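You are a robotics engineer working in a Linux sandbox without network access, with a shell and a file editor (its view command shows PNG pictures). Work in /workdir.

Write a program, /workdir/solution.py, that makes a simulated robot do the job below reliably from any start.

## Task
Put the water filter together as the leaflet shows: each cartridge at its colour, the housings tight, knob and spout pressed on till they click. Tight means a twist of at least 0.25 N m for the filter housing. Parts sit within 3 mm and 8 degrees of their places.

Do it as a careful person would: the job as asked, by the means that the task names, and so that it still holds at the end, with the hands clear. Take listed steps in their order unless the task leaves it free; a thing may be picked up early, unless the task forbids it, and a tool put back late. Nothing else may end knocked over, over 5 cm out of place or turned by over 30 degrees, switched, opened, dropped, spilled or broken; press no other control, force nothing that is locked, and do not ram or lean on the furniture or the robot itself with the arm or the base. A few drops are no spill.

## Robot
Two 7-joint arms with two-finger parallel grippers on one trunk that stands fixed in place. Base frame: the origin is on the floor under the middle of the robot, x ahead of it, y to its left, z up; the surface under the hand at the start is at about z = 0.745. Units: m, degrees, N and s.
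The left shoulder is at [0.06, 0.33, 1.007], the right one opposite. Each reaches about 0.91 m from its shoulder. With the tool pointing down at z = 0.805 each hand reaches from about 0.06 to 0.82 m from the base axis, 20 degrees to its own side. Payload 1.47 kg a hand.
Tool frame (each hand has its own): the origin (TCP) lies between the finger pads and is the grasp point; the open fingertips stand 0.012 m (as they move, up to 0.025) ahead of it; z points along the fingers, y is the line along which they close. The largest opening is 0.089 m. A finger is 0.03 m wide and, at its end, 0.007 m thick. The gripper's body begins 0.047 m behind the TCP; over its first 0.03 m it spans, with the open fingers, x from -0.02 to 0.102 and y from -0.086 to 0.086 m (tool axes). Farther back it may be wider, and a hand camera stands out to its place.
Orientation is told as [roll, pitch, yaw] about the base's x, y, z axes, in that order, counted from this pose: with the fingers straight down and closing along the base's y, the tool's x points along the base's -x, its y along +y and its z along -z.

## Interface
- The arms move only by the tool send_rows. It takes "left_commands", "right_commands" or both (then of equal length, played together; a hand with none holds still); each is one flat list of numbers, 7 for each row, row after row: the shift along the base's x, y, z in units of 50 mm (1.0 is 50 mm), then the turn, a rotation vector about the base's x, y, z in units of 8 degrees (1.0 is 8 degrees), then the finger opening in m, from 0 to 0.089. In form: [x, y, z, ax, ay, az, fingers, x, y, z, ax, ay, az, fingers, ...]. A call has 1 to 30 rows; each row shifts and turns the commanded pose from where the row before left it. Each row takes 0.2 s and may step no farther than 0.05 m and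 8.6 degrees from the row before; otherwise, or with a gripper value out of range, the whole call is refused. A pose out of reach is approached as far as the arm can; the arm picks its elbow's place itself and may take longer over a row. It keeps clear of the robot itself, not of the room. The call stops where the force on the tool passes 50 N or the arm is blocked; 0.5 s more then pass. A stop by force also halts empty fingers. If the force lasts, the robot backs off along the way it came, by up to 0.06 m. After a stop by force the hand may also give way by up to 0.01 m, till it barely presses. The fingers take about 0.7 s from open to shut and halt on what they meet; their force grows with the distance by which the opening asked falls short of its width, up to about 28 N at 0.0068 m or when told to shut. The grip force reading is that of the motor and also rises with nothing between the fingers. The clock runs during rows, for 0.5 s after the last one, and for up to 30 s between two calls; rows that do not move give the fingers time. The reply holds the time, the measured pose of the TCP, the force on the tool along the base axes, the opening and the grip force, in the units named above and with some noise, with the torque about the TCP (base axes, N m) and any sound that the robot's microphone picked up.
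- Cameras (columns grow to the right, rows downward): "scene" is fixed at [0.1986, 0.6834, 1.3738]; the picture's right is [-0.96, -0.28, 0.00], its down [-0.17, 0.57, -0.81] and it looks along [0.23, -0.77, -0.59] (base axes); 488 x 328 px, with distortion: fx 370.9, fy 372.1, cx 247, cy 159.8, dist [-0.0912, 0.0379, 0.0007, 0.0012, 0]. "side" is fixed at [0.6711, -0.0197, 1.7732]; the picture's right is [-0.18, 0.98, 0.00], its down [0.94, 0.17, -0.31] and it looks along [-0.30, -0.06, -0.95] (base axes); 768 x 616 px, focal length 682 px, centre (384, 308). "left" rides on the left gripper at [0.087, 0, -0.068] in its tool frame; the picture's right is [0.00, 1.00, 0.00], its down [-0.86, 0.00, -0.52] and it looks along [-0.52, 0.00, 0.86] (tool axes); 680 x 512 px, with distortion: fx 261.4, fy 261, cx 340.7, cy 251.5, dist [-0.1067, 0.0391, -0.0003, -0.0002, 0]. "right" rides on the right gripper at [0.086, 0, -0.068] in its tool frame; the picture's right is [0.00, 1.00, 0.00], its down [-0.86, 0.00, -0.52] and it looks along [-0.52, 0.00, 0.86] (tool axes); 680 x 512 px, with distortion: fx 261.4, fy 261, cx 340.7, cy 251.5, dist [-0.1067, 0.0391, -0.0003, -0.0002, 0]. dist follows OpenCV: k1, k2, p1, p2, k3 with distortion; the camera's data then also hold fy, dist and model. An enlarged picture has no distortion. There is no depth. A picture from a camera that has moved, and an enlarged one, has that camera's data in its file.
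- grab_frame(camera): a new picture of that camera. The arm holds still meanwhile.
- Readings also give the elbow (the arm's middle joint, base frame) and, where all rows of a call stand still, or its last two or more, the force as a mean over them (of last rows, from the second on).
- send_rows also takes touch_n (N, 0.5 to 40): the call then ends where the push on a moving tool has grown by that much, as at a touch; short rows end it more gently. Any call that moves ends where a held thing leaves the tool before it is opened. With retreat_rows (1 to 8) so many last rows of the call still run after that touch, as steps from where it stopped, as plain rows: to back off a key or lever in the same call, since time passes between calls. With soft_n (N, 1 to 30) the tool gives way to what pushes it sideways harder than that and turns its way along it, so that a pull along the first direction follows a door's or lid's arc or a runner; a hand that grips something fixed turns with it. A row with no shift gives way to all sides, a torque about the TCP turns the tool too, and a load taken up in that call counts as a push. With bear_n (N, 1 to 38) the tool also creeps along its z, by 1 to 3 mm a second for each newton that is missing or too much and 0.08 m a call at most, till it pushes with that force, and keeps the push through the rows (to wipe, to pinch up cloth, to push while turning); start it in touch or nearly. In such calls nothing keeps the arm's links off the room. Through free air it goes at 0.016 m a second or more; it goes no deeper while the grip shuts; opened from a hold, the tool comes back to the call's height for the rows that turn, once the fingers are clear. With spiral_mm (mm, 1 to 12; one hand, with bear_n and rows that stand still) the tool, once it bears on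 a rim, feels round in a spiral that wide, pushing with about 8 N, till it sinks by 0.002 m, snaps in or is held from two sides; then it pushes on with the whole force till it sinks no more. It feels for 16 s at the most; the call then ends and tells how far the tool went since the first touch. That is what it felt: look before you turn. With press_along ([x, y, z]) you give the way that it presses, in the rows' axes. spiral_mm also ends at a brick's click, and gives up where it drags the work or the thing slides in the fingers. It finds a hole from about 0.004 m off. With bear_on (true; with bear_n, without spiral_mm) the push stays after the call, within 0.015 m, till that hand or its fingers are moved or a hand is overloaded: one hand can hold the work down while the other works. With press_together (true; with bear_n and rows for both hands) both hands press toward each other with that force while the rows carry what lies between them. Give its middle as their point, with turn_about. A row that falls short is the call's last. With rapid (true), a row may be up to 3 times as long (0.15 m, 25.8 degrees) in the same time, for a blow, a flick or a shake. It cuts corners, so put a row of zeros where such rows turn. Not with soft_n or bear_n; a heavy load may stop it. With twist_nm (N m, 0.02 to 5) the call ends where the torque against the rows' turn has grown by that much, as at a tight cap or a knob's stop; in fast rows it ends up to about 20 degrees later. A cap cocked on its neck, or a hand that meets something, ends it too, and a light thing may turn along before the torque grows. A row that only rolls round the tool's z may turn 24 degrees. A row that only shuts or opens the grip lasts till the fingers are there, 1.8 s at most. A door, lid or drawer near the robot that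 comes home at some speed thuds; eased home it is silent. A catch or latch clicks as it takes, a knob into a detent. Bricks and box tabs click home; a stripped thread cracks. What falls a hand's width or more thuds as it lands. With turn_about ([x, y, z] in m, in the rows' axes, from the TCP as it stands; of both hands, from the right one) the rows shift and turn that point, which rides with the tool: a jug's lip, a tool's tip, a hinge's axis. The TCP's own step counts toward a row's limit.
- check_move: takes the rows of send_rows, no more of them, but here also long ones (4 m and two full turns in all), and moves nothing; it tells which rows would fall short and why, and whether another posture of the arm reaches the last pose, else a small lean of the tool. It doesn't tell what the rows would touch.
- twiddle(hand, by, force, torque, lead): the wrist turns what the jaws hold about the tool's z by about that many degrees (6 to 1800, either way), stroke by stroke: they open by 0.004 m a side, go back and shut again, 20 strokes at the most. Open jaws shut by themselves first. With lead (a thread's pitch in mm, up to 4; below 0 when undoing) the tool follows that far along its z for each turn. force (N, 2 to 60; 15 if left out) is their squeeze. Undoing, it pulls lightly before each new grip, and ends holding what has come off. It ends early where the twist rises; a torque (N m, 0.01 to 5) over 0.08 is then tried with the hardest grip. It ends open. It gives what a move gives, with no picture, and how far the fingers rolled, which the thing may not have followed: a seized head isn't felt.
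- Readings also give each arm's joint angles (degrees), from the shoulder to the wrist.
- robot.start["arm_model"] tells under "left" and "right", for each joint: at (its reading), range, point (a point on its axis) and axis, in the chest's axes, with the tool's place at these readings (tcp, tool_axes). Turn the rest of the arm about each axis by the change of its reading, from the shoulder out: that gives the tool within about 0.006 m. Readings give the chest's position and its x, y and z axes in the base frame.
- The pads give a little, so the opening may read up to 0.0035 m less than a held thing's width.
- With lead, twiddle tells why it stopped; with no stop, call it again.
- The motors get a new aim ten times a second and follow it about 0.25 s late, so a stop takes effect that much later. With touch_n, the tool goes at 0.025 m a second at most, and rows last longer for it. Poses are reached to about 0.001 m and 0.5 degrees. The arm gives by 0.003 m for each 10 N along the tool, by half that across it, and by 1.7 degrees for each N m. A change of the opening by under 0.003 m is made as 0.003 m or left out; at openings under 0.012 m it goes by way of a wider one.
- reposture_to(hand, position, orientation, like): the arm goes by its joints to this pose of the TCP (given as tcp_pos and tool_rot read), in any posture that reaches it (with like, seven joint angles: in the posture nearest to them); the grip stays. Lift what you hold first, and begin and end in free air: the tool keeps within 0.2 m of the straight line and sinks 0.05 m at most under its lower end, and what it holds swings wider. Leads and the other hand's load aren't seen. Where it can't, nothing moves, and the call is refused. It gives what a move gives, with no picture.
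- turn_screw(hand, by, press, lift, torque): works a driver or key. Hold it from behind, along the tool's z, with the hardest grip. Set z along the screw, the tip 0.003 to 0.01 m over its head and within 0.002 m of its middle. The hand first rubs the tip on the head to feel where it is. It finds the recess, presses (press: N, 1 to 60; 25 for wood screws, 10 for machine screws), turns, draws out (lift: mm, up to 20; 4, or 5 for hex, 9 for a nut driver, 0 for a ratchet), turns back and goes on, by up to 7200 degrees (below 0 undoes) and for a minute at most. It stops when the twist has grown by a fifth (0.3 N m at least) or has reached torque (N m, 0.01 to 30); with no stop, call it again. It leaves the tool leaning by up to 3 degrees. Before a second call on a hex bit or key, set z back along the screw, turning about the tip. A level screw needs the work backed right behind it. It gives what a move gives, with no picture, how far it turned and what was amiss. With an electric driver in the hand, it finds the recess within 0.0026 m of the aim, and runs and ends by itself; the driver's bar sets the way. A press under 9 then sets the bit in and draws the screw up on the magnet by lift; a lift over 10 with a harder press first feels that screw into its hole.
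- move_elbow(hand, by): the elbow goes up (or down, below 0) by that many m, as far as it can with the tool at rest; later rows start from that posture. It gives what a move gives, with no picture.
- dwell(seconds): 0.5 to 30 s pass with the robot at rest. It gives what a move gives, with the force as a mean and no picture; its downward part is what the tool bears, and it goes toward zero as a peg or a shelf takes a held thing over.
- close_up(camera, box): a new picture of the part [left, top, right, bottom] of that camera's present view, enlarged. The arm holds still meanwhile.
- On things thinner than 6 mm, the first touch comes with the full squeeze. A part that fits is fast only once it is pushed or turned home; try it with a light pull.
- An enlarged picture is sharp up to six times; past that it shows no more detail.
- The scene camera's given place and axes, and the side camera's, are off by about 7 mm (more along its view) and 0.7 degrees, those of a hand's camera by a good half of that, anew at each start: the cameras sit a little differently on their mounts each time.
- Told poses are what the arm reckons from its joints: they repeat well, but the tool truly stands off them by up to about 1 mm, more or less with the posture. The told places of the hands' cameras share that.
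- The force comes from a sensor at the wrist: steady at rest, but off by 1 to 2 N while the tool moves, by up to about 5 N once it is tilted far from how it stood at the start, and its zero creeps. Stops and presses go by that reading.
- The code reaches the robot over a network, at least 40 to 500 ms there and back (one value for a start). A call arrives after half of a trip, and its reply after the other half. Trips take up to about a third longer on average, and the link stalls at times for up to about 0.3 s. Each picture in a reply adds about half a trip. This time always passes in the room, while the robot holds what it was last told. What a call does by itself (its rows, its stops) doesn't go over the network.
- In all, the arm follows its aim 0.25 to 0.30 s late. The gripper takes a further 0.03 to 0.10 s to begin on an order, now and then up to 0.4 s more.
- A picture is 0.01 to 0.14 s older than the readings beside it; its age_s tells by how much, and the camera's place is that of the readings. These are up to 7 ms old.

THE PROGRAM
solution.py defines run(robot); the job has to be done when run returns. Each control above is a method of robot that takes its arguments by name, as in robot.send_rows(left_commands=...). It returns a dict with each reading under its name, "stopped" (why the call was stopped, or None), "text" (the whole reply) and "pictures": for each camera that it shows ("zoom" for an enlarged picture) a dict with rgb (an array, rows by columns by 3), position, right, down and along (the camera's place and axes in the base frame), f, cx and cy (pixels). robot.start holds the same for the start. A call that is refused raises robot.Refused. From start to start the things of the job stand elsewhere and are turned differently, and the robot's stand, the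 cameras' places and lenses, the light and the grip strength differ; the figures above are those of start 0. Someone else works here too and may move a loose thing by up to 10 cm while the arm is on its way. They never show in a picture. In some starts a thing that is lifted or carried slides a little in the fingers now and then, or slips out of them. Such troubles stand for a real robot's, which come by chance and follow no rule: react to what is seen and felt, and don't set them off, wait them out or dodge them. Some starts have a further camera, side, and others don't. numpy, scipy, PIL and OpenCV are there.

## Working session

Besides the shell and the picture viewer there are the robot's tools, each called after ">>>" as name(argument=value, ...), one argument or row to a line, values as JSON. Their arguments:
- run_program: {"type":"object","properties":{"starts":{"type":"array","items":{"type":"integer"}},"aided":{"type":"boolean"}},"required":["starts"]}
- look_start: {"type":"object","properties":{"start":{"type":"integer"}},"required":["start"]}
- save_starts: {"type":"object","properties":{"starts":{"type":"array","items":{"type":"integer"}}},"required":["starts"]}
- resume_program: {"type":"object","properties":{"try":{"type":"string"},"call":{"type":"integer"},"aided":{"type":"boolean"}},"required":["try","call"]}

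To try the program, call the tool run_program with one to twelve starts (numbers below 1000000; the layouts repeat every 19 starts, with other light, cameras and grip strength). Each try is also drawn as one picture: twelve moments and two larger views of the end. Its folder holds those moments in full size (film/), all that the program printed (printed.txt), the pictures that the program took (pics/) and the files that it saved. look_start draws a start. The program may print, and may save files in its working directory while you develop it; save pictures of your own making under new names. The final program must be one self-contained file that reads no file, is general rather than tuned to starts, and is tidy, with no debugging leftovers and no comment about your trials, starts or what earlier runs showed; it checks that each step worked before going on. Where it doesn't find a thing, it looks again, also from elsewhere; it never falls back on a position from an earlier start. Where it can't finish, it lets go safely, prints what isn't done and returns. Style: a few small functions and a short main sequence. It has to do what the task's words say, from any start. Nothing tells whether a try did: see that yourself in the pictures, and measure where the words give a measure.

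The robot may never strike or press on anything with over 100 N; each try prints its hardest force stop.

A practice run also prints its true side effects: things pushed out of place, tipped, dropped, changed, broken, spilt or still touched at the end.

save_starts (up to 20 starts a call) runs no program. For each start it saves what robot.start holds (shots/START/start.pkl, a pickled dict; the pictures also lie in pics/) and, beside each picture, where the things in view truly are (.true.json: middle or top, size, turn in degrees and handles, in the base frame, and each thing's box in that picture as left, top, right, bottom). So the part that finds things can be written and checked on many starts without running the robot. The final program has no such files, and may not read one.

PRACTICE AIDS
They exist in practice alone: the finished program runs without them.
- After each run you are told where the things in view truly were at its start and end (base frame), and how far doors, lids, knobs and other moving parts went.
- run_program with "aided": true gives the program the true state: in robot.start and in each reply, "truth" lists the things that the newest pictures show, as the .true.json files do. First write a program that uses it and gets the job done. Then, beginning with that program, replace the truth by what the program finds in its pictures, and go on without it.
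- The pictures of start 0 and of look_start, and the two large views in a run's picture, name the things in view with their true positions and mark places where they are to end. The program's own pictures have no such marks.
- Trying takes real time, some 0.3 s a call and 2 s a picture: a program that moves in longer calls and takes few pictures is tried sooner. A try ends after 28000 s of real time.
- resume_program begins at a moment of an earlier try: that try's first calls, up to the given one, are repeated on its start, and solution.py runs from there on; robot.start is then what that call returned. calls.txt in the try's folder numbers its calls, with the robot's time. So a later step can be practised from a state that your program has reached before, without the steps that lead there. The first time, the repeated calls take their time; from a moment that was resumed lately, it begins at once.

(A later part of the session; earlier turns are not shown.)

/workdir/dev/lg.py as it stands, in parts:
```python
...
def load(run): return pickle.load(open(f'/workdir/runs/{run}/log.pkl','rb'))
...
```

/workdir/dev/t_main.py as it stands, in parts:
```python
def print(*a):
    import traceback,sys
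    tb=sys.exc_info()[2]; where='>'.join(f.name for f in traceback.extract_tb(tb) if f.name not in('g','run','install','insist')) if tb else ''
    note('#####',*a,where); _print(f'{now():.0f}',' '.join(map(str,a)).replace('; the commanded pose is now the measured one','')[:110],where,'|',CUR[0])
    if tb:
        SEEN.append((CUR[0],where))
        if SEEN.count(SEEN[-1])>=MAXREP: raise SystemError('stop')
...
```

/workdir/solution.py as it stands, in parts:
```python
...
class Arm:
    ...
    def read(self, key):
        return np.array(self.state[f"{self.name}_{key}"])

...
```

>>> run_program(
  starts=[80,81,82,83,84,85],
)

```text
start 80: the program ran to its end; ended at 1496 s after 651 calls; force stops 0; side effects: none; picture: runs/049_start80/film.png
truly, at the start (base frame, m): seal ring middle [0.463, 0.125, 0.758], turned 5.0 degrees; sediment cartridge middle [0.71, 0.21, 0.792], turned 28.0 degrees; cartridge stopper middle [0.663, 0.318, 0.757], turned 34.0 degrees; seal ring middle [0.471, 0.039, 0.758], turned 5.0 degrees; carbon cartridge middle [0.781, 0.29, 0.792], turned 46.0 degrees; cartridge stopper middle [0.465, 0.29, 0.757], turned 179.0 degrees; seal ring middle [0.479, -0.048, 0.758], turned 5.0 degrees; ceramic cartridge middle [0.591, 0.227, 0.792], turned 132.0 degrees; cartridge stopper middle [0.717, 0.025, 0.757], turned -109.0 degrees; filter housing middle [0.8, -0.282, 0.771], turned 87.0 degrees; filter housing middle [0.562, -0.314, 0.771], turned 79.0 degrees; filter housing middle [0.665, -0.227, 0.815], turned -1.0 degrees; swan spout middle [0.693, -0.142, 0.835], turned -118.0 degrees; tap knob middle [0.485, -0.156, 0.755], turned -140.0 degrees; seal rest middle [0.471, 0.039, 0.75], turned -85.0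 degrees; spout stand middle [0.7, -0.129, 0.759], turned -118.0 degrees
truly, at the end (base frame, m): seal ring middle [0.574, 0.12, 0.777], turned -2.0 degrees; sediment cartridge middle [0.575, 0.12, 0.834], turned 19.0 degrees; cartridge stopper middle [0.576, 0.12, 0.887], turned 13.0 degrees; seal ring middle [0.575, 0.035, 0.777], turned 6.0 degrees; carbon cartridge middle [0.575, 0.035, 0.835], turned 5.0 degrees; cartridge stopper middle [0.576, 0.035, 0.887], turned 159.0 degrees; seal ring middle [0.575, -0.05, 0.777], turned 4.0 degrees; ceramic cartridge middle [0.575, -0.05, 0.834], turned 122.0 degrees; cartridge stopper middle [0.575, -0.05, 0.886], turned -129.0 degrees; filter housing middle [0.575, -0.05, 0.85], turned 69.0 degrees; filter housing middle [0.575, 0.035, 0.85], turned 148.0 degrees; filter housing middle [0.575, 0.12, 0.85], turned -13.0 degrees; swan spout middle [0.599, -0.156, 0.854], turned -90.0 degrees; tap knob middle [0.549, -0.128, 0.785], turned 99.0 degrees; spout stand middle [0.7, -0.128, 0.759], turned -118.0 degrees; seal rest middle [0.468, 0.041, 0.75], turned -85.0 degrees

start 81: the program ran to its end; ended at 1532 s after 638 calls; force stops 0; side effects: none; picture: runs/049_start81/film.png
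truly, at the start (base frame, m): seal ring middle [0.341, 0.051, 0.758], turned 19.0 degrees; sediment cartridge middle [0.602, 0.136, 0.792], turned 79.0 degrees; cartridge stopper middle [0.608, 0.239, 0.757], turned 65.0 degrees; seal ring middle [0.369, -0.031, 0.758], turned 19.0 degrees; carbon cartridge middle [0.54, 0.163, 0.792], turned -7.0 degrees; cartridge stopper middle [0.394, 0.214, 0.757], turned 147.0 degrees; seal ring middle [0.398, -0.113, 0.758], turned 19.0 degrees; ceramic cartridge middle [0.616, -0.028, 0.792], turned 103.0 degrees; cartridge stopper middle [0.339, 0.14, 0.757], turned -175.0 degrees; filter housing middle [0.597, -0.331, 0.771], turned 75.0 degrees; filter housing middle [0.424, -0.428, 0.771], turned 75.0 degrees; filter housing middle [0.48, -0.305, 0.815], turned 0.0 degrees; swan spout middle [0.63, -0.185, 0.835], turned -96.0 degrees; tap knob middle [0.391, -0.286, 0.755], turned -24.0 degrees; seal rest middle [0.369, -0.031, 0.75], turned -71.0 degrees; ribbed roller middle [0.355, 0.36, 0.765], turned -90.0 degrees
truly, at the end (base frame, m): seal ring middle [0.475, 0.021, 0.777], turned -5.0 degrees; sediment cartridge middle [0.475, 0.02, 0.834], turned 60.0 degrees; cartridge stopper middle [0.476, -0.15, 0.888], turned 26.0 degrees; seal ring middle [0.475, -0.065, 0.777], turned 13.0 degrees; carbon cartridge middle [0.475, -0.065, 0.834], turned -27.0 degrees; cartridge stopper middle [0.476, -0.065, 0.888], turned 117.0 degrees; seal ring middle [0.475, -0.15, 0.777], turned -34.0 degrees; ceramic cartridge middle [0.475, -0.15, 0.834], turned 103.0 degrees; cartridge stopper middle [0.476, 0.02, 0.887], turned 166.0 degrees; filter housing middle [0.475, -0.15, 0.85], turned 69.0 degrees; filter housing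 middle [0.475, -0.065, 0.85], turned 152.0 degrees; filter housing middle [0.475, 0.02, 0.85], turned 36.0 degrees; swan spout middle [0.498, -0.256, 0.854], turned -92.0 degrees; tap knob middle [0.449, -0.228, 0.785], turned -94.0 degrees; spout stand middle [0.631, -0.169, 0.759], turned -96.0 degrees; ribbed roller middle [0.355, 0.36, 0.765], turned -90.0 degrees
Trouble with the knob: the fingers did not close on it

start 82: the program ran to its end; ended at 1679 s after 754 calls; force stops 0; side effects: none; picture: runs/049_start82/film.png
truly, at the start (base frame, m): seal ring middle [0.389, 0.089, 0.758], turned -2.0 degrees; sediment cartridge middle [0.67, 0.104, 0.792], turned 178.0 degrees; cartridge stopper middle [0.389, 0.269, 0.757], turned -85.0 degrees; seal ring middle [0.386, 0.002, 0.758], turned -2.0 degrees; carbon cartridge middle [0.622, 0.207, 0.792], turned -94.0 degrees; cartridge stopper middle [0.541, 0.347, 0.757], turned 72.0 degrees; seal ring middle [0.383, -0.085, 0.758], turned -2.0 degrees; ceramic cartridge middle [0.523, 0.241, 0.792], turned -120.0 degrees; cartridge stopper middle [0.424, 0.203, 0.757], turned -93.0 degrees; filter housing middle [0.696, -0.31, 0.771], turned -25.0 degrees; filter housing middle [0.433, -0.335, 0.771], turned 119.0 degrees; filter housing middle [0.571, -0.263, 0.815], turned 24.0 degrees; swan spout middle [0.606, -0.099, 0.835], turned -90.0 degrees; tap knob middle [0.461, -0.154, 0.755], turned -104.0 degrees; seal rest middle [0.386, 0.002, 0.75], turned -92.0 degrees; spout stand middle [0.607, -0.084, 0.759], turned -90.0 degrees
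truly, at the end (base frame, m): seal ring middle [0.525, 0.12, 0.777], turned 4.0 degrees; sediment cartridge middle [0.525, 0.12, 0.834], turned 175.0 degrees; cartridge stopper middle [0.525, 0.12, 0.887], turned -95.0 degrees; seal ring middle [0.525, 0.035, 0.777], turned -7.0 degrees; carbon cartridge middle [0.525, 0.035, 0.834], turned -115.0 degrees; cartridge stopper middle [0.525, -0.05, 0.887], turned 33.0 degrees; seal ring middle [0.525, -0.05, 0.777], turned -18.0 degrees; ceramic cartridge middle [0.525, -0.05, 0.834], turned -146.0 degrees; cartridge stopper middle [0.526, 0.035, 0.887], turned -112.0 degrees; filter housing middle [0.525, -0.05, 0.85], turned 150.0 degrees; filter housing middle [0.525, 0.035, 0.85], turned 145.0 degrees; filter housing middle [0.525, 0.12, 0.85], turned 52.0 degrees; swan spout middle [0.55, -0.156, 0.854], turned -88.0 degrees; tap knob middle [0.499, -0.128, 0.785], turned 126.0 degrees; spout stand middle [0.606, -0.084, 0.759], turned -90.0 degrees; ribbed roller middle [0.405, 0.46, 0.765], turned -90.0 degrees
Trouble with the stopper: it is not where it was

start 83: the program ran to its end; ended at 1495 s after 695 calls; force stops 0; side effects: none; picture: runs/049_start83/film.png
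truly, at the start (base frame, m): seal ring middle [0.47, 0.164, 0.758], turned -3.0 degrees; sediment cartridge middle [0.563, 0.307, 0.792], turned -101.0 degrees; cartridge stopper middle [0.471, 0.346, 0.757], turned -140.0 degrees; seal ring middle [0.466, 0.077, 0.758], turned -3.0 degrees; carbon cartridge middle [0.667, 0.38, 0.792], turned 142.0 degrees; cartridge stopper middle [0.677, 0.129, 0.757], turned -125.0 degrees; seal ring middle [0.462, -0.01, 0.758], turned -3.0 degrees; ceramic cartridge middle [0.662, 0.2, 0.792], turned -19.0 degrees; cartridge stopper middle [0.672, 0.286, 0.757], turned 96.0 degrees; filter housing middle [0.666, -0.216, 0.771], turned 36.0 degrees; filter housing middle [0.553, -0.283, 0.771], turned -46.0 degrees; filter housing middle [0.532, -0.148, 0.815], turned 60.0 degrees; swan spout middle [0.696, -0.048, 0.835], turned -94.0 degrees; tap knob middle [0.422, -0.159, 0.755], turned -11.0 degrees; brown studded roller middle [0.465, 0.585, 0.76], turned -90.0 degrees; red studded roller middle [0.47, 0.66, 0.76], turned -90.0 degrees
truly, at the end (base frame, m): seal ring middle [0.575, 0.17, 0.777], turned 3.0 degrees; sediment cartridge middle [0.575, 0.17, 0.834], turned -122.0 degrees; cartridge stopper middle [0.575, 0.085, 0.887], turned -170.0 degrees; seal ring middle [0.575, 0.085, 0.777], turned -3.0 degrees; carbon cartridge middle [0.575, 0.085, 0.834], turned 113.0 degrees; cartridge stopper middle [0.575, 0.17, 0.887], turned -124.0 degrees; seal ring middle [0.575, 0.0, 0.777], turned -16.0 degrees; ceramic cartridge middle [0.575, 0.0, 0.834], turned -39.0 degrees; cartridge stopper middle [0.576, 0.0, 0.888], turned 66.0 degrees; filter housing middle [0.575, 0.0, 0.85], turned 68.0 degrees; filter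 housing middle [0.575, 0.085, 0.85], turned 153.0 degrees; filter housing middle [0.575, 0.17, 0.85], turned 86.0 degrees; swan spout middle [0.599, -0.106, 0.854], turned -90.0 degrees; tap knob middle [0.549, -0.078, 0.785], turned -154.0 degrees; spout stand middle [0.697, -0.033, 0.759], turned -94.0 degrees; seal rest middle [0.466, 0.077, 0.75], turned -93.0 degrees

start 84: the program ran to its end; ended at 1946 s after 802 calls; force stops 0; side effects: none; picture: runs/049_start84/film.png
truly, at the start (base frame, m): seal ring middle [0.406, 0.135, 0.758], turned -5.0 degrees; sediment cartridge middle [0.666, 0.225, 0.792], turned 140.0 degrees; cartridge stopper middle [0.634, 0.155, 0.757], turned -107.0 degrees; seal ring middle [0.398, 0.049, 0.758], turned -5.0 degrees; carbon cartridge middle [0.554, 0.319, 0.792], turned -155.0 degrees; cartridge stopper middle [0.467, 0.268, 0.757], turned -94.0 degrees; seal ring middle [0.389, -0.038, 0.758], turned -5.0 degrees; ceramic cartridge middle [0.374, 0.264, 0.792], turned 18.0 degrees; cartridge stopper middle [0.617, 0.328, 0.757], turned -97.0 degrees; filter housing middle [0.687, -0.292, 0.771], turned 0.0 degrees; filter housing middle [0.555, -0.333, 0.771], turned 78.0 degrees; filter housing middle [0.501, -0.206, 0.771], turned -89.0 degrees; swan spout middle [0.636, -0.025, 0.835], turned -101.0 degrees; tap knob middle [0.395, -0.133, 0.755], turned -122.0 degrees; seal rest middle [0.398, 0.049, 0.75], turned -95.0 degrees; ribbed roller middle [0.405, 0.46, 0.765], turned -90.0 degrees
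truly, at the end (base frame, m): seal ring middle [0.525, -0.051, 0.777], turned -29.0 degrees; sediment cartridge middle [0.525, 0.12, 0.834], turned 130.0 degrees; cartridge stopper middle [0.525, 0.035, 0.887], turned -117.0 degrees; seal ring middle [0.525, 0.12, 0.777], turned -6.0 degrees; carbon cartridge middle [0.525, 0.035, 0.835], turned 124.0 degrees; cartridge stopper middle [0.526, 0.12, 0.887], turned -103.0 degrees; seal ring middle [0.525, 0.035, 0.777], turned -8.0 degrees; ceramic cartridge middle [0.525, -0.05, 0.834], turned -12.0 degrees; cartridge stopper middle [0.525, -0.05, 0.887], turned -171.0 degrees; filter housing middle [0.525, 0.035, 0.85], turned 158.0 degrees; filter housing middle [0.525, 0.12, 0.85], turned -173.0 degrees; filter housing middle [0.525, -0.05, 0.85], turned -179.0 degrees; swan spout middle [0.549, -0.156, 0.854], turned -89.0 degrees; tap knob middle [0.499, -0.128, 0.785], turned -120.0 degrees; spout stand middle [0.639, -0.011, 0.759], turned -102.0 degrees; ribbed roller middle [0.405, 0.46, 0.765], turned -90.0 degrees
Trouble with the carbon cartridge: stopped in row 12 (left hand): the held thing left the tool; the commanded pose is now the measured one
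Trouble with the stopper: it is not where it was

start 85: the program ran to its end; ended at 1584 s after 662 calls; force stops 0; side effects: none; picture: runs/049_start85/film.png
truly, at the start (base frame, m): seal ring middle [0.394, 0.177, 0.758], turned 5.0 degrees; sediment cartridge middle [0.678, 0.288, 0.792], turned 4.0 degrees; cartridge stopper middle [0.611, 0.151, 0.757], turned -123.0 degrees; seal ring middle [0.401, 0.09, 0.758], turned 5.0 degrees; carbon cartridge middle [0.522, 0.299, 0.792], turned -158.0 degrees; cartridge stopper middle [0.587, 0.361, 0.757], turned -38.0 degrees; seal ring middle [0.409, 0.004, 0.758], turned 5.0 degrees; ceramic cartridge middle [0.598, 0.276, 0.792], turned -106.0 degrees; cartridge stopper middle [0.686, 0.182, 0.757], turned -43.0 degrees; filter housing middle [0.689, -0.229, 0.771], turned 75.0 degrees; filter housing middle [0.599, -0.325, 0.771], turned 127.0 degrees; filter housing middle [0.5, -0.208, 0.771], turned 93.0 degrees; swan spout middle [0.654, -0.12, 0.835], turned -99.0 degrees; tap knob middle [0.417, -0.129, 0.755], turned 125.0 degrees; seal rest middle [0.401, 0.09, 0.75], turned -85.0 degrees; spout stand middle [0.656, -0.106, 0.759], turned -99.0 degrees
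truly, at the end (base frame, m): seal ring middle [0.525, 0.17, 0.777], turned -4.0 degrees; sediment cartridge middle [0.525, 0.17, 0.834], turned -16.0 degrees; cartridge stopper middle [0.525, 0.0, 0.888], turned -153.0 degrees; seal ring middle [0.525, 0.085, 0.777], turned 14.0 degrees; carbon cartridge middle [0.525, 0.085, 0.834], turned 172.0 degrees; cartridge stopper middle [0.526, 0.084, 0.886], turned -68.0 degrees; seal ring middle [0.526, 0.0, 0.777], turned 15.0 degrees; ceramic cartridge middle [0.525, 0.0, 0.834], turned -136.0 degrees; cartridge stopper middle [0.526, 0.17, 0.887], turned -52.0 degrees; filter housing middle [0.525, 0.0, 0.85], turned 139.0 degrees; filter housing middle [0.525, 0.085, 0.85], turned 156.0 degrees; filter housing middle [0.525, 0.17, 0.85], turned -172.0 degrees; swan spout middle [0.55, -0.106, 0.854], turned -89.0 degrees; tap knob middle [0.499, -0.078, 0.785], turned -5.0 degrees; spout stand middle [0.656, -0.105, 0.759], turned -99.0 degrees; ribbed roller middle [0.405, 0.51, 0.765], turned -90.0 degrees
```

View /workdir/runs/049_start84/film.png

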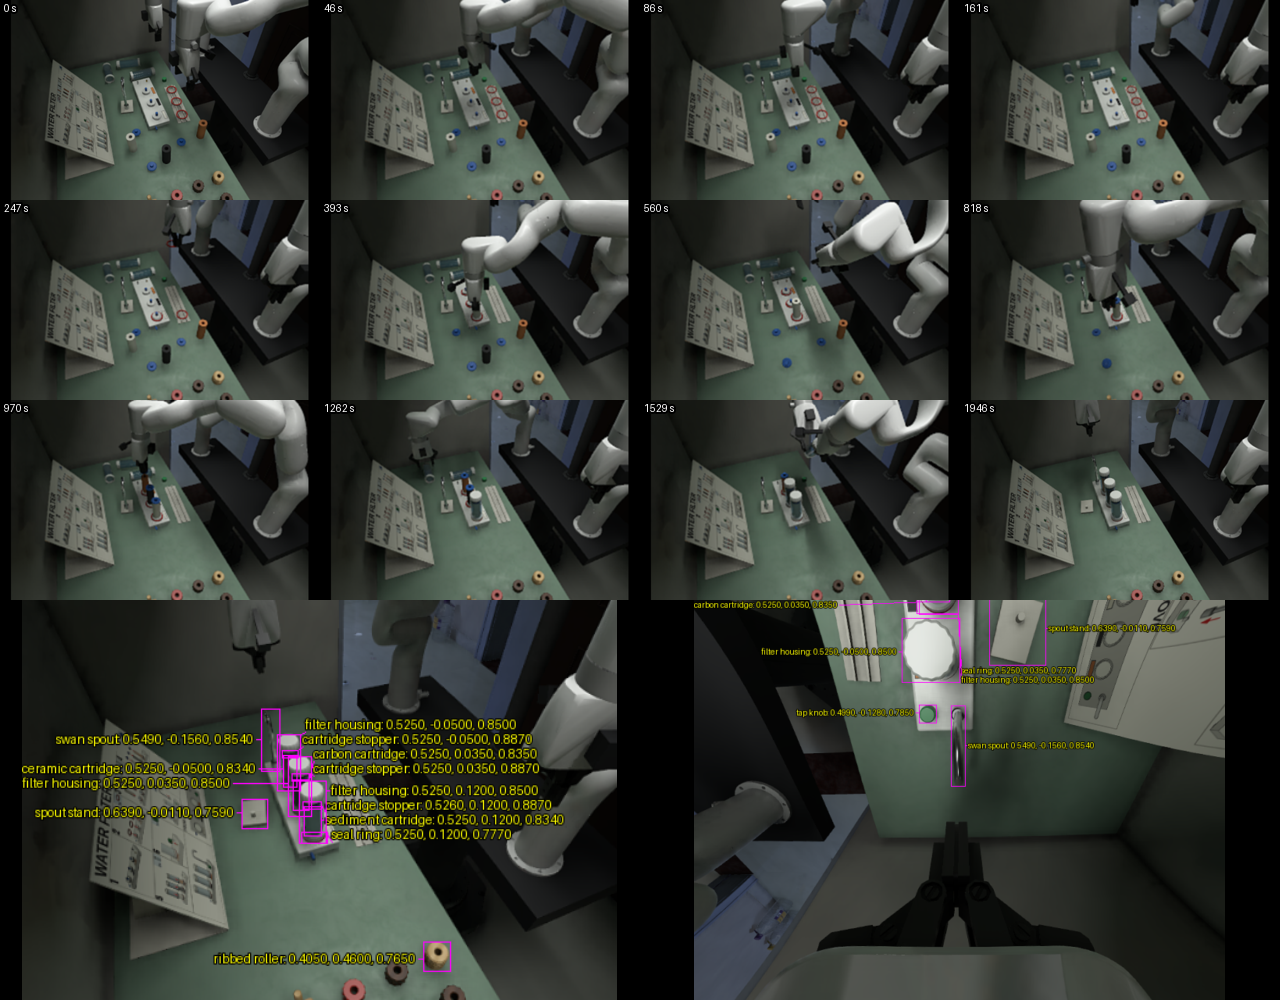

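```bash
cd /workdir; ls runs/049_start84/film; grep -c twiddle runs/04[89]_start*/calls.txt; cmp solution.py runs/049_start84/solution.py && echo same; ls runs/049_start84/pics | head; ls runs/049_start84/pics | wc -l
```

```text
00_0s.png
01_46s.png
02_86s.png
03_161s.png
04_247s.png
05_393s.png
06_560s.png
07_818s.png
08_970s.png
09_1262s.png
10_1529s.png
11_1946s.png
runs/048_start74/calls.txt:6
runs/048_start75/calls.txt:0
runs/048_start76/calls.txt:5
runs/048_start77/calls.txt:5
runs/048_start78/calls.txt:5
runs/048_start79/calls.txt:5
runs/049_start80/calls.txt:4
runs/049_start81/calls.txt:4
runs/049_start82/calls.txt:5
runs/049_start83/calls.txt:5
runs/049_start84/calls.txt:5
runs/049_start85/calls.txt:6
same
000_left.json
000_left.png
000_right.json
000_right.png
000_scene.json
000_scene.png
000_side.json
000_side.png
012_left.json
012_left.png
242
```

```bash
cd /workdir; cp solution.py dev/final_049.py; rm -rf dev/src_049; cp -r src dev/src_049
python - <<'E'
import ast,re,collections
s=open('solution.py').read(); t=ast.parse(s)
names=collections.Counter(re.findall(r'[A-Za-z_]\w*',s))
defs=[n.name for n in ast.walk(t) if isinstance(n,(ast.FunctionDef,ast.ClassDef))]
defs+=[x.id for n in t.body if isinstance(n,ast.Assign) for tg in n.targets for x in ast.walk(tg) if isinstance(x,ast.Name)]
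defs+=[a.asname or a.name for n in t.body if isinstance(n,(ast.Import,ast.ImportFrom)) for a in n.names]
print('used once:',[d for d in defs if names[d]<2])
print('longest line',max(map(len,s.split('\n'))))
print('longest functions',sorted(((n.end_lineno-n.lineno+1,n.name) for n in ast.walk(t) if isinstance(n,ast.FunctionDef)),reverse=True)[:5])
E
grep -n -i -E "open\(|pickle|truth|print\(|trial|debug|start [0-9]|sleep" solution.py
```

```text
used once: ['run', '__matmul__', '__call__', '__add__']
longest line 127
longest functions [(23, 'stance'), (23, 'adjust'), (22, 'press'), (21, 'search'), (20, 'solve')]
1257:            print(f"Trouble with the {name}: {trouble}")
1268:        print("Not done:", trouble)
```

>>> run_program(
  starts=[86,87,88,89,90,91,92],
)

```text
start 86: the program ran to its end; ended at 1778 s after 724 calls; force stops 0; side effects: none; picture: runs/050_start86/film.png
truly, at the start (base frame, m): seal ring middle [0.354, 0.027, 0.758], turned -3.0 degrees; sediment cartridge middle [0.559, 0.171, 0.792], turned -115.0 degrees; cartridge stopper middle [0.467, 0.145, 0.757], turned -101.0 degrees; seal ring middle [0.35, -0.06, 0.758], turned -3.0 degrees; carbon cartridge middle [0.45, 0.303, 0.792], turned -42.0 degrees; cartridge stopper middle [0.597, 0.03, 0.757], turned 61.0 degrees; seal ring middle [0.345, -0.147, 0.758], turned -3.0 degrees; ceramic cartridge middle [0.583, 0.101, 0.792], turned -100.0 degrees; cartridge stopper middle [0.471, 0.215, 0.757], turned -85.0 degrees; filter housing middle [0.7, -0.341, 0.771], turned -146.0 degrees; filter housing middle [0.528, -0.405, 0.771], turned -140.0 degrees; filter housing middle [0.505, -0.268, 0.771], turned -57.0 degrees; swan spout middle [0.584, -0.183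, 0.835], turned -93.0 degrees; tap knob middle [0.325, -0.23, 0.755], turned -4.0 degrees; seal rest middle [0.35, -0.06, 0.75], turned -93.0 degrees; spout stand middle [0.584, -0.168, 0.759], turned -93.0 degrees
truly, at the end (base frame, m): seal ring middle [0.474, -0.015, 0.777], turned -7.0 degrees; sediment cartridge middle [0.475, 0.07, 0.834], turned -115.0 degrees; cartridge stopper middle [0.476, -0.1, 0.887], turned -133.0 degrees; seal ring middle [0.475, -0.1, 0.777], turned -17.0 degrees; carbon cartridge middle [0.475, -0.015, 0.834], turned -82.0 degrees; cartridge stopper middle [0.475, 0.07, 0.887], turned 62.0 degrees; seal ring middle [0.475, 0.07, 0.777], turned 18.0 degrees; ceramic cartridge middle [0.475, -0.1, 0.834], turned -130.0 degrees; cartridge stopper middle [0.475, -0.015, 0.887], turned -113.0 degrees; filter housing middle [0.475, 0.07, 0.85], turned 178.0 degrees; filter housing middle [0.475, -0.015, 0.85], turned 136.0 degrees; filter housing middle [0.475, -0.1, 0.85], turned 177.0 degrees; swan spout middle [0.499, -0.206, 0.854], turned -90.0 degrees; tap knob middle [0.449, -0.178, 0.785], turned -154.0 degrees; spout stand middle [0.584, -0.168, 0.759], turned -93.0 degrees; ribbed roller middle [0.355, 0.41, 0.765], turned -90.0 degrees
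Trouble with the stopper: it is not where it was
Trouble with the housing: it is not where it was

start 87: the program ran to its end; ended at 1537 s after 645 calls; force stops 0; side effects: none; picture: runs/050_start87/film.png
truly, at the start (base frame, m): seal ring middle [0.474, 0.055, 0.758], turned 3.0 degrees; sediment cartridge middle [0.659, 0.269, 0.792], turned 165.0 degrees; cartridge stopper middle [0.72, 0.042, 0.757], turned -178.0 degrees; seal ring middle [0.479, -0.031, 0.758], turned 3.0 degrees; carbon cartridge middle [0.602, 0.304, 0.792], turned 103.0 degrees; cartridge stopper middle [0.558, 0.212, 0.757], turned 75.0 degrees; seal ring middle [0.485, -0.118, 0.758], turned 3.0 degrees; ceramic cartridge middle [0.687, 0.133, 0.792], turned -121.0 degrees; cartridge stopper middle [0.703, -0.069, 0.757], turned 83.0 degrees; filter housing middle [0.721, -0.389, 0.771], turned -7.0 degrees; filter housing middle [0.592, -0.387, 0.815], turned -24.0 degrees; filter housing middle [0.595, -0.281, 0.771], turned 87.0 degrees; swan spout middle [0.726, -0.191, 0.835], turned -123.0 degrees; tap knob middle [0.488, -0.223, 0.755], turned -72.0 degrees; seal rest middle [0.479, -0.031, 0.75], turned -87.0 degrees; ribbed roller middle [0.455, 0.41, 0.765], turned -90.0 degrees
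truly, at the end (base frame, m): seal ring middle [0.575, 0.07, 0.777], turned 6.0 degrees; sediment cartridge middle [0.575, 0.07, 0.834], turned 144.0 degrees; cartridge stopper middle [0.575, -0.101, 0.887], turned 162.0 degrees; seal ring middle [0.575, -0.015, 0.777], turned -11.0 degrees; carbon cartridge middle [0.575, -0.015, 0.834], turned 74.0 degrees; cartridge stopper middle [0.575, 0.069, 0.887], turned 54.0 degrees; seal ring middle [0.575, -0.099, 0.777], turned 16.0 degrees; ceramic cartridge middle [0.575, -0.1, 0.834], turned -141.0 degrees; cartridge stopper middle [0.576, -0.015, 0.887], turned 93.0 degrees; filter housing middle [0.575, -0.1, 0.85], turned 28.0 degrees; filter housing middle [0.575, 0.07, 0.85], turned 23.0 degrees; filter housing middle [0.575, -0.015, 0.85], turned 68.0 degrees; swan spout middle [0.599, -0.206, 0.854], turned -90.0 degrees; tap knob middle [0.549, -0.178, 0.785], turned 180.0 degrees; spout stand middle [0.734, -0.178, 0.759], turned -123.0 degrees; seal rest middle [0.479, -0.03, 0.75], turned -86.0 degrees

start 88: the program ran to its end; ended at 1573 s after 726 calls; force stops 0; side effects: none; picture: runs/050_start88/film.png
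truly, at the start (base frame, m): seal ring middle [0.462, 0.033, 0.758], turned -8.0 degrees; sediment cartridge middle [0.737, 0.091, 0.792], turned 54.0 degrees; cartridge stopper middle [0.462, 0.121, 0.757], turned -8.0 degrees; seal ring middle [0.45, -0.053, 0.758], turned -8.0 degrees; carbon cartridge middle [0.667, 0.185, 0.792], turned -106.0 degrees; cartridge stopper middle [0.496, 0.189, 0.757], turned -38.0 degrees; seal ring middle [0.438, -0.14, 0.758], turned -8.0 degrees; ceramic cartridge middle [0.567, 0.166, 0.792], turned -93.0 degrees; cartridge stopper middle [0.69, 0.329, 0.757], turned -65.0 degrees; filter housing middle [0.651, -0.247, 0.815], turned 9.0 degrees; filter housing middle [0.66, -0.377, 0.771], turned -138.0 degrees; filter housing middle [0.494, -0.363, 0.771], turned -16.0 degrees; swan spout middle [0.727, -0.065, 0.835], turned -68.0 degrees; tap knob middle [0.41, -0.28, 0.755], turned -139.0 degrees; seal rest middle [0.45, -0.053, 0.75], turned -98.0 degrees; ribbed roller middle [0.455, 0.41, 0.765], turned -90.0 degrees
truly, at the end (base frame, m): seal ring middle [0.575, -0.015, 0.777], turned -14.0 degrees; sediment cartridge middle [0.575, 0.07, 0.834], turned 44.0 degrees; cartridge stopper middle [0.576, -0.015, 0.887], turned -28.0 degrees; seal ring middle [0.575, -0.1, 0.777], turned -14.0 degrees; carbon cartridge middle [0.575, -0.015, 0.834], turned -133.0 degrees; cartridge stopper middle [0.576, -0.1, 0.888], turned -52.0 degrees; seal ring middle [0.575, 0.071, 0.777], turned 18.0 degrees; ceramic cartridge middle [0.575, -0.1, 0.834], turned -74.0 degrees; cartridge stopper middle [0.575, 0.07, 0.887], turned -107.0 degrees; filter housing middle [0.575, 0.07, 0.85], turned 38.0 degrees; filter housing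 middle [0.575, -0.015, 0.85], turned 65.0 degrees; filter housing middle [0.575, -0.1, 0.85], turned 45.0 degrees; swan spout middle [0.599, -0.206, 0.854], turned -90.0 degrees; tap knob middle [0.549, -0.178, 0.785], turned 111.0 degrees; spout stand middle [0.721, -0.051, 0.759], turned -68.0 degrees; seal rest middle [0.45, -0.053, 0.75], turned -98.0 degrees
Trouble with the ring: stopped in row 11 (left hand): the held thing left the tool; the commanded pose is now the measured one

start 89: the program ran to its end; ended at 2440 s after 1046 calls; force stops 0; side effects: wf peg tipped; picture: runs/050_start89/film.png
truly, at the start (base frame, m): seal ring middle [0.414, 0.13, 0.758], turned -7.0 degrees; sediment cartridge middle [0.714, 0.266, 0.792], turned -13.0 degrees; cartridge stopper middle [0.675, 0.192, 0.757], turned 157.0 degrees; seal ring middle [0.403, 0.044, 0.758], turned -7.0 degrees; carbon cartridge middle [0.608, 0.348, 0.792], turned 112.0 degrees; cartridge stopper middle [0.478, 0.299, 0.757], turned -30.0 degrees; seal ring middle [0.392, -0.043, 0.758], turned -7.0 degrees; ceramic cartridge middle [0.548, 0.285, 0.792], turned -15.0 degrees; cartridge stopper middle [0.432, 0.229, 0.757], turned -124.0 degrees; filter housing middle [0.562, -0.174, 0.771], turned -118.0 degrees; filter housing middle [0.63, -0.295, 0.771], turned 123.0 degrees; filter housing middle [0.422, -0.181, 0.771], turned 63.0 degrees; swan spout middle [0.635, -0.004, 0.835], turned -110.0 degrees; tap knob middle [0.35, -0.133, 0.755], turned -153.0 degrees; seal rest middle [0.403, 0.044, 0.75], turned -97.0 degrees; spout stand middle [0.641, 0.011, 0.759], turned -110.0 degrees
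truly, at the end (base frame, m): seal ring middle [0.74, -0.001, 0.768], turned 123.0 degrees; sediment cartridge middle [0.714, 0.266, 0.792], turned -13.0 degrees; cartridge stopper middle [0.675, 0.192, 0.757], turned 157.0 degrees; seal ring middle [0.525, 0.171, 0.777], turned 22.0 degrees; carbon cartridge middle [0.608, 0.348, 0.792], turned 112.0 degrees; cartridge stopper middle [0.478, 0.299, 0.757], turned -30.0 degrees; seal ring middle [0.525, 0.085, 0.777], turned 65.0 degrees; ceramic cartridge middle [0.548, 0.285, 0.792], turned -15.0 degrees; cartridge stopper middle [0.432, 0.229, 0.757], turned -124.0 degrees; filter housing middle [0.562, -0.174, 0.771], turned -118.0 degrees; filter housing middle [0.63, -0.295, 0.771], turned 123.0 degrees; filter housing middle [0.403, -0.364, 0.771], turned -109.0 degrees; swan spout middle [0.679, -0.09, 0.754], turned -156.0 degrees; tap knob middle [0.35, -0.133, 0.755], turned -153.0 degrees; spout stand middle [0.652, -0.004, 0.775], turned -142.0 degrees; leaflet middle [0.832, -0.038, 0.878], turned -93.0 degrees
Trouble with the ring: stopped in row 6 (left hand): the held thing left the tool; the commanded pose is now the measured one
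Trouble with the ring: stopped in row 6 (right hand): the held thing left the tool; the commanded pose is now the measured one
Trouble with the ring: the fingers met something on the way in
Trouble with the ring: the fingers met something on the way in
Trouble with the ring: the fingers met something on the way in
Trouble with the ring: the fingers met something on the way in
Trouble with the ring: the fingers met something on the way in
Trouble with the ring: no hand can get at it
Trouble with the ring: no hand can get at it
Trouble with the ring: no hand can get at it
Trouble with the ring: no hand can get at it
Trouble with the ring: no hand can get at it
Trouble with the ring: no hand can get at it
Trouble with the ring: the fingers met something on the way in
Not done: the ring and all that comes after it

start 90: the program ran to its end; ended at 1553 s after 642 calls; force stops 0; side effects: none; picture: runs/050_start90/film.png
truly, at the start (base frame, m): seal ring middle [0.399, 0.067, 0.758], turned -1.0 degrees; sediment cartridge middle [0.652, 0.172, 0.792], turned -146.0 degrees; cartridge stopper middle [0.38, 0.375, 0.757], turned 149.0 degrees; seal ring middle [0.397, -0.02, 0.758], turned -1.0 degrees; carbon cartridge middle [0.459, 0.38, 0.792], turned -58.0 degrees; cartridge stopper middle [0.662, 0.284, 0.757], turned -114.0 degrees; seal ring middle [0.395, -0.107, 0.758], turned -1.0 degrees; ceramic cartridge middle [0.5, 0.271, 0.792], turned -146.0 degrees; cartridge stopper middle [0.667, 0.448, 0.757], turned 87.0 degrees; filter housing middle [0.709, -0.207, 0.771], turned -180.0 degrees; filter housing middle [0.538, -0.336, 0.771], turned 88.0 degrees; filter housing middle [0.551, -0.223, 0.771], turned 118.0 degrees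; swan spout middle [0.648, 0.017, 0.835], turned -67.0 degrees; tap knob middle [0.474, -0.135, 0.755], turned 53.0 degrees; seal rest middle [0.397, -0.02, 0.75], turned -91.0 degrees; spout stand middle [0.643, 0.031, 0.759], turned -67.0 degrees
truly, at the end (base frame, m): seal ring middle [0.525, 0.171, 0.777], turned 7.0 degrees; sediment cartridge middle [0.525, 0.17, 0.834], turned -160.0 degrees; cartridge stopper middle [0.525, 0.17, 0.887], turned 114.0 degrees; seal ring middle [0.525, 0.084, 0.777], turned -10.0 degrees; carbon cartridge middle [0.525, 0.085, 0.834], turned -99.0 degrees; cartridge stopper middle [0.526, 0.085, 0.887], turned -144.0 degrees; seal ring middle [0.526, 0.0, 0.777], turned -4.0 degrees; ceramic cartridge middle [0.525, 0.0, 0.834], turned -175.0 degrees; cartridge stopper middle [0.525, 0.0, 0.887], turned 96.0 degrees; filter housing middle [0.525, 0.0, 0.85], turned 164.0 degrees; filter housing middle [0.525, 0.085, 0.85], turned 168.0 degrees; filter housing middle [0.525, 0.17, 0.85], turned -175.0 degrees; swan spout middle [0.549, -0.106, 0.854], turned -90.0 degrees; tap knob middle [0.499, -0.078, 0.785], turned 63.0 degrees; seal rest middle [0.397, -0.02, 0.75], turned -91.0 degrees; spout stand middle [0.642, 0.031, 0.759], turned -67.0 degrees

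start 91: the program ran to its end; ended at 1710 s after 709 calls; force stops 0; side effects: none; picture: runs/050_start91/film.png
truly, at the start (base frame, m): seal ring middle [0.468, 0.149, 0.758], turned -10.0 degrees; sediment cartridge middle [0.664, 0.21, 0.792], turned 139.0 degrees; cartridge stopper middle [0.56, 0.424, 0.757], turned -97.0 degrees; seal ring middle [0.453, 0.064, 0.758], turned -10.0 degrees; carbon cartridge middle [0.571, 0.353, 0.792], turned -150.0 degrees; cartridge stopper middle [0.447, 0.349, 0.757], turned -43.0 degrees; seal ring middle [0.438, -0.022, 0.758], turned -10.0 degrees; ceramic cartridge middle [0.544, 0.229, 0.792], turned 32.0 degrees; cartridge stopper middle [0.712, 0.129, 0.757], turned 90.0 degrees; filter housing middle [0.807, -0.237, 0.771], turned 65.0 degrees; filter housing middle [0.642, -0.31, 0.771], turned 78.0 degrees; filter housing middle [0.594, -0.198, 0.815], turned 29.0 degrees; swan spout middle [0.671, -0.105, 0.835], turned -101.0 degrees; tap knob middle [0.454, -0.122, 0.755], turned -98.0 degrees; seal rest middle [0.453, 0.064, 0.75], turned -100.0 degrees; spout stand middle [0.674, -0.09, 0.759], turned -101.0 degrees
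truly, at the end (base frame, m): seal ring middle [0.575, 0.086, 0.777], turned -32.0 degrees; sediment cartridge middle [0.575, 0.17, 0.834], turned 122.0 degrees; cartridge stopper middle [0.575, 0.169, 0.887], turned -126.0 degrees; seal ring middle [0.576, 0.0, 0.777], turned -5.0 degrees; carbon cartridge middle [0.575, 0.085, 0.834], turned 180.0 degrees; cartridge stopper middle [0.575, 0.085, 0.887], turned -74.0 degrees; seal ring middle [0.575, 0.171, 0.777], turned 12.0 degrees; ceramic cartridge middle [0.575, 0.0, 0.834], turned -118.0 degrees; cartridge stopper middle [0.575, -0.001, 0.886], turned 76.0 degrees; filter housing middle [0.575, 0.0, 0.85], turned 56.0 degrees; filter housing middle [0.575, 0.085, 0.85], turned 154.0 degrees; filter housing middle [0.575, 0.17, 0.85], turned 54.0 degrees; swan spout middle [0.599, -0.106, 0.854], turned -90.0 degrees; tap knob middle [0.549, -0.078, 0.785], turned 133.0 degrees; spout stand middle [0.674, -0.09, 0.759], turned -101.0 degrees; seal rest middle [0.453, 0.064, 0.75], turned -100.0 degrees
Trouble with the housing: its thread does not catch

start 92: the program ran to its end; ended at 1743 s after 824 calls; force stops 0; side effects: none; picture: runs/050_start92/film.png
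truly, at the start (base frame, m): seal ring middle [0.451, 0.047, 0.758], turned 7.0 degrees; sediment cartridge middle [0.645, 0.106, 0.792], turned -78.0 degrees; cartridge stopper middle [0.682, 0.027, 0.757], turned 168.0 degrees; seal ring middle [0.462, -0.039, 0.758], turned 7.0 degrees; carbon cartridge middle [0.639, 0.195, 0.792], turned 31.0 degrees; cartridge stopper middle [0.462, 0.229, 0.757], turned 116.0 degrees; seal ring middle [0.473, -0.125, 0.758], turned 7.0 degrees; ceramic cartridge middle [0.562, 0.158, 0.792], turned 153.0 degrees; cartridge stopper middle [0.689, -0.069, 0.757], turned -16.0 degrees; filter housing middle [0.728, -0.349, 0.771], turned 97.0 degrees; filter housing middle [0.554, -0.433, 0.771], turned 51.0 degrees; filter housing middle [0.562, -0.316, 0.771], turned 90.0 degrees; swan spout middle [0.741, -0.173, 0.835], turned -65.0 degrees; tap knob middle [0.469, -0.215, 0.755], turned -76.0 degrees; seal rest middle [0.462, -0.039, 0.75], turned -83.0 degrees; ribbed roller middle [0.455, 0.36, 0.765], turned -90.0 degrees
truly, at the end (base frame, m): seal ring middle [0.575, 0.02, 0.777], turned -25.0 degrees; sediment cartridge middle [0.575, 0.02, 0.834], turned -85.0 degrees; cartridge stopper middle [0.575, -0.065, 0.887], turned 159.0 degrees; seal ring middle [0.575, -0.065, 0.777], turned 5.0 degrees; carbon cartridge middle [0.575, -0.065, 0.834], turned 1.0 degrees; cartridge stopper middle [0.576, 0.02, 0.887], turned 96.0 degrees; seal ring middle [0.575, -0.149, 0.777], turned 8.0 degrees; ceramic cartridge middle [0.575, -0.15, 0.834], turned 128.0 degrees; cartridge stopper middle [0.575, -0.15, 0.887], turned -1.0 degrees; filter housing middle [0.575, -0.065, 0.85], turned 67.0 degrees; filter housing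 middle [0.575, 0.02, 0.85], turned 179.0 degrees; filter housing middle [0.575, -0.15, 0.85], turned -4.0 degrees; swan spout middle [0.599, -0.256, 0.854], turned -89.0 degrees; tap knob middle [0.549, -0.228, 0.785], turned -166.0 degrees; spout stand middle [0.735, -0.159, 0.759], turned -65.0 degrees; ribbed roller middle [0.455, 0.36, 0.765], turned -90.0 degrees
Trouble with the ring: stopped in row 12 (right hand): the held thing left the tool; the commanded pose is now the measured one
Trouble with the stopper: it is not where it was
```

View /workdir/runs/050_start89/film.png

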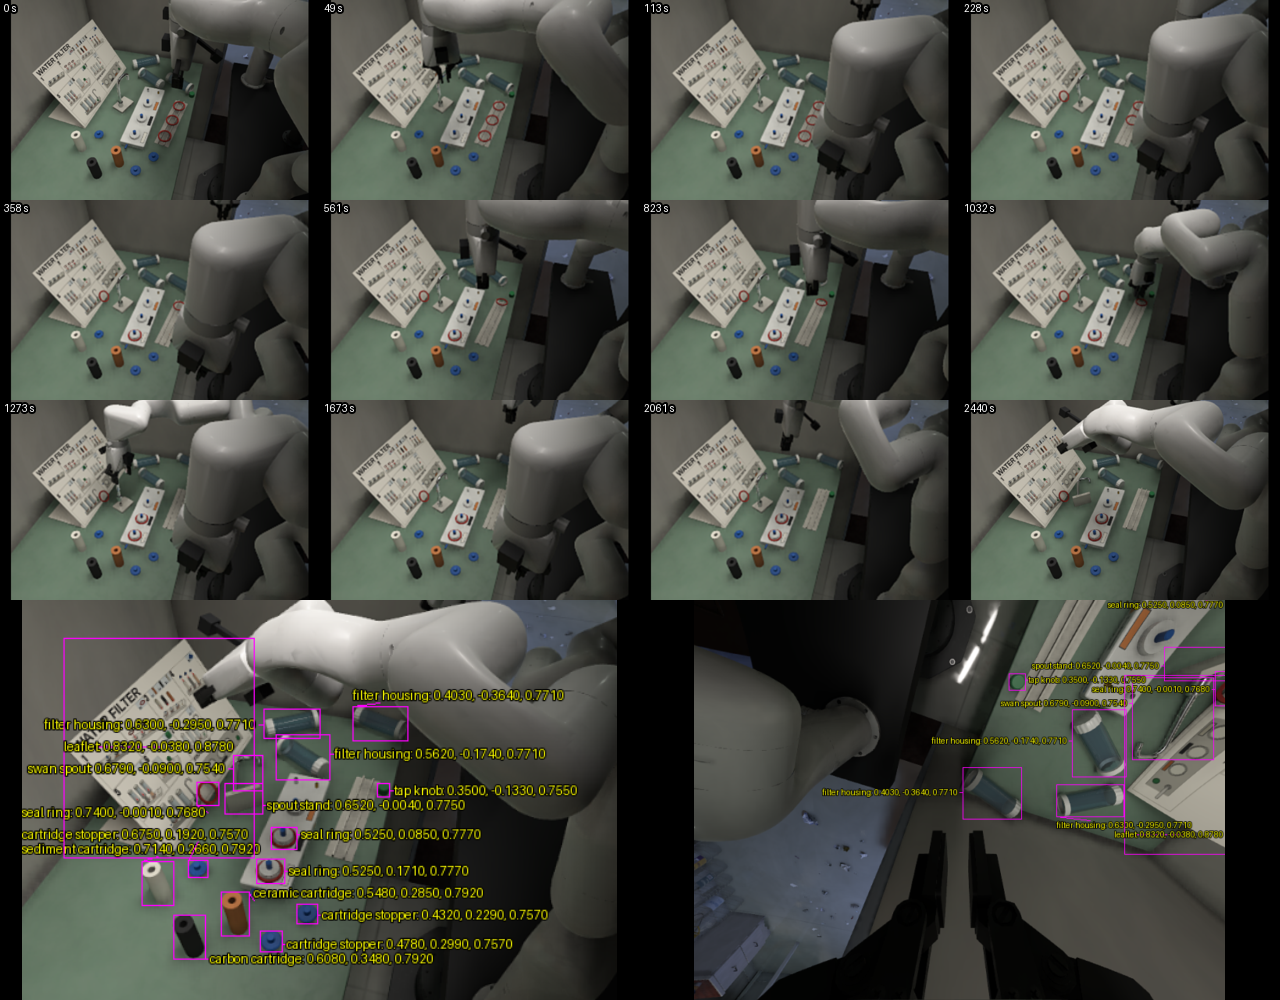

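```bash
cd /workdir; ls runs/050_start89/film; ls runs/050_start89/pics/*.png | sed 's/.*\///; s/.png//' | tr '\n' ' ' | cut -c1-3500; cat dev/pv.py
```

```text
00_0s.png
01_49s.png
02_113s.png
03_228s.png
04_358s.png
05_561s.png
06_823s.png
07_1032s.png
08_1273s.png
09_1673s.png
10_2061s.png
11_2440s.png
000_left 000_right 000_scene 000_side 010_left 011_right 017_left 018_right 025_left 026_right 032_zoom 037_zoom 042_zoom 047_zoom 056_zoom 061_zoom 066_zoom 071_zoom 080_zoom 085_zoom 091_zoom 1011_left 1012_right 1017_left 1018_right 1024_left 1025_right 1031_zoom 1035_zoom 1041_zoom 1045_zoom 1049_zoom 1053_zoom 1059_zoom 1063_zoom 1068_zoom 1072_zoom 1078_zoom 1082_zoom 1088_zoom 1092_zoom 1098_zoom 1102_zoom 1107_zoom 112_left 113_right 119_left 120_right 126_left 127_right 134_zoom 139_zoom 145_zoom 150_zoom 154_zoom 159_zoom 166_zoom 171_zoom 178_zoom 191_zoom 199_zoom 207_zoom 225_left 226_right 232_left 233_right 238_left 239_right 246_zoom 250_zoom 257_zoom 261_zoom 266_zoom 270_zoom 275_zoom 289_left 290_right 296_left 297_right 302_left 303_right 310_zoom 314_zoom 321_zoom 325_zoom 329_zoom 334_zoom 338_zoom 350_left 351_right 356_left 357_right 362_left 363_right 370_zoom 374_zoom 380_zoom 385_zoom 389_zoom 393_zoom 400_zoom 414_left 415_right 420_left 421_right 426_left 427_right 434_zoom 438_zoom 444_zoom 448_zoom 453_zoom 457_zoom 461_zoom 475_left 476_right 481_left 482_right 487_left 488_right 494_zoom 498_zoom 505_zoom 509_zoom 513_zoom 517_zoom 524_zoom 538_left 539_right 544_left 545_right 550_left 551_right 558_zoom 562_zoom 568_zoom 572_zoom 576_zoom 580_zoom 587_zoom 598_zoom 602_zoom 610_zoom 616_zoom 620_zoom 626_zoom 651_left 652_right 657_left 658_right 663_left 664_right 670_zoom 675_zoom 681_zoom 685_zoom 689_zoom 693_zoom 697_zoom 722_left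 723_right 728_left 729_right 734_left 735_right 742_zoom 746_zoom 752_zoom 756_zoom 760_zoom 764_zoom 771_zoom 793_left 794_right 799_left 800_right 805_left 806_right 813_zoom 817_zoom 823_zoom 827_zoom 831_zoom 835_zoom 839_zoom 864_left 865_right 870_left 871_right 876_left 877_right 883_zoom 887_zoom 894_zoom 898_zoom 902_zoom 906_zoom 912_zoom 937_left 938_right 943_left 944_right 949_left 950_right 956_zoom 960_zoom 966_zoom 970_zoom 974_zoom 979_zoom 983_zoom 
# views from a clean run's pics folder
from ds import *
import os
def pics(run): return sorted(glob.glob(f'/workdir/runs/{run}/pics/*.png'),key=lambda f:int(os.path.basename(f).split('_')[0]))
def pv(run,n,opening,arm=None):
    f=[f for f in pics(run) if int(os.path.basename(f).split('_')[0])==n][0]; P=json.load(open(f[:-4]+'.json')); P['rgb']=cv2.imread(f)[:,:,::-1].copy()
    cam=Pose(P['position'],np.transpose([P['right'],P['down'],P['along']])); tool=cam@CAMERA.inverse()
    a=arm or FA(tool.p,tool.R,opening,'x'); a.pose=tool; a.w=opening; a.doubt=.003; v=View(a,P); v.rgb=P['rgb']; return v
def mount_on(v,m):
    p=m.pose; s=0
    for r in(.008,.004): s=m.fit([v],m.pose,(0,0,0,0,0,0,.005,.005,.005,.008,.008,.008),r)
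    return s
```

```bash
cd /workdir; python - <<'E'
import cv2,numpy as np,json
r='runs/050_start89/pics/'
ims=[]
for n in ('085','178','191','199','207','275','338','400','461','524','587','1107'):
    im=cv2.imread(r+n+'_zoom.png'); P=json.load(open(r+n+'_zoom.json'))
    print(n,np.round(P['position'],3),np.round(P['along'],2))
    im=cv2.resize(im,(400,300)); cv2.putText(im,n,(5,20),0,.7,(0,255,255),2); ims.append(im)
cv2.imwrite('view/m1.png',np.vstack([np.hstack(ims[i:i+4]) for i in (0,4,8)]))
E
sed -n '76,100p;170,215p' runs/050_start89/calls.txt | tr '\n' ';'
```

```text
085 [0.618 0.249 1.109] [ 0.09 -0.69 -0.72]
178 [0.483 0.001 0.886] [-0.38  0.36 -0.85]
191 [0.616 0.161 0.919] [-0.49  0.17 -0.86]
199 [0.612 0.161 0.93 ] [-0.47  0.17 -0.87]
207 [0.443 0.032 0.884] [-0.39 -0.34 -0.85]
275 [ 0.35  -0.02   0.894] [ 0.09 -0.3  -0.95]
338 [ 0.346 -0.022  0.895] [ 0.11 -0.3  -0.95]
400 [ 0.467 -0.118  0.881] [-0.42  0.4  -0.81]
461 [ 0.356 -0.016  0.896] [ 0.06 -0.3  -0.95]
524 [ 0.45  -0.155  0.871] [-0.26  0.6  -0.76]
587 [ 0.39  -0.186  0.857] [ 0.13  0.7  -0.7 ]
1107 [0.699 0.004 0.918] [ 0.35  0.08 -0.93]
76 161.9 s send_rows;77 163.3 s send_rows;78 164.3 s send_rows;79 167.6 s send_rows;80 168.9 s reposture_to;81 174.1 s send_rows;82 175.0 s send_rows;83 177.0 s send_rows;84 178.0 s send_rows;85 178.8 s send_rows;86 180.1 s reposture_to;87 181.1 s send_rows;88 183.9 s reposture_to;89 184.9 s send_rows;90 185.0 s grab_frame;91 185.1 s grab_frame;92 186.8 s reposture_to;93 187.9 s send_rows;94 189.2 s reposture_to;95 190.3 s send_rows;96 190.4 s grab_frame;97 190.5 s grab_frame;98 194.7 s reposture_to;99 195.7 s send_rows;100 198.6 s reposture_to;170 359.9 s send_rows;171 362.5 s reposture_to;172 373.5 s send_rows;173 373.6 s close_up;174 374.8 s send_rows;175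 375.8 s send_rows;176 376.9 s send_rows;177 377.9 s send_rows;178 379.1 s send_rows;179 380.6 s send_rows;180 381.6 s send_rows;181 383.2 s send_rows;182 384.0 s send_rows;183 386.3 s send_rows;184 387.6 s send_rows;185 388.6 s send_rows;186 390.4 s reposture_to;187 391.5 s send_rows;188 395.3 s reposture_to;189 396.3 s send_rows;190 396.4 s grab_frame;191 396.6 s grab_frame;192 399.1 s reposture_to;193 400.9 s send_rows;194 402.1 s reposture_to;195 403.1 s send_rows;196 403.2 s grab_frame;197 403.4 s grab_frame;198 407.6 s reposture_to;199 408.6 s send_rows;200 411.5 s reposture_to;201 412.5 s send_rows;202 412.6 s grab_frame;203 412.8 s grab_frame;204 428.4 s reposture_to;205 429.4 s send_rows;206 431.0 s reposture_to;207 432.0 s send_rows;208 433.1 s send_rows;209 433.2 s close_up;210 438.2 s reposture_to;211 439.2 s send_rows;212 440.3 s send_rows;213 440.4 s close_up;214 454.6 s reposture_to;215 455.6 s send_rows;
```

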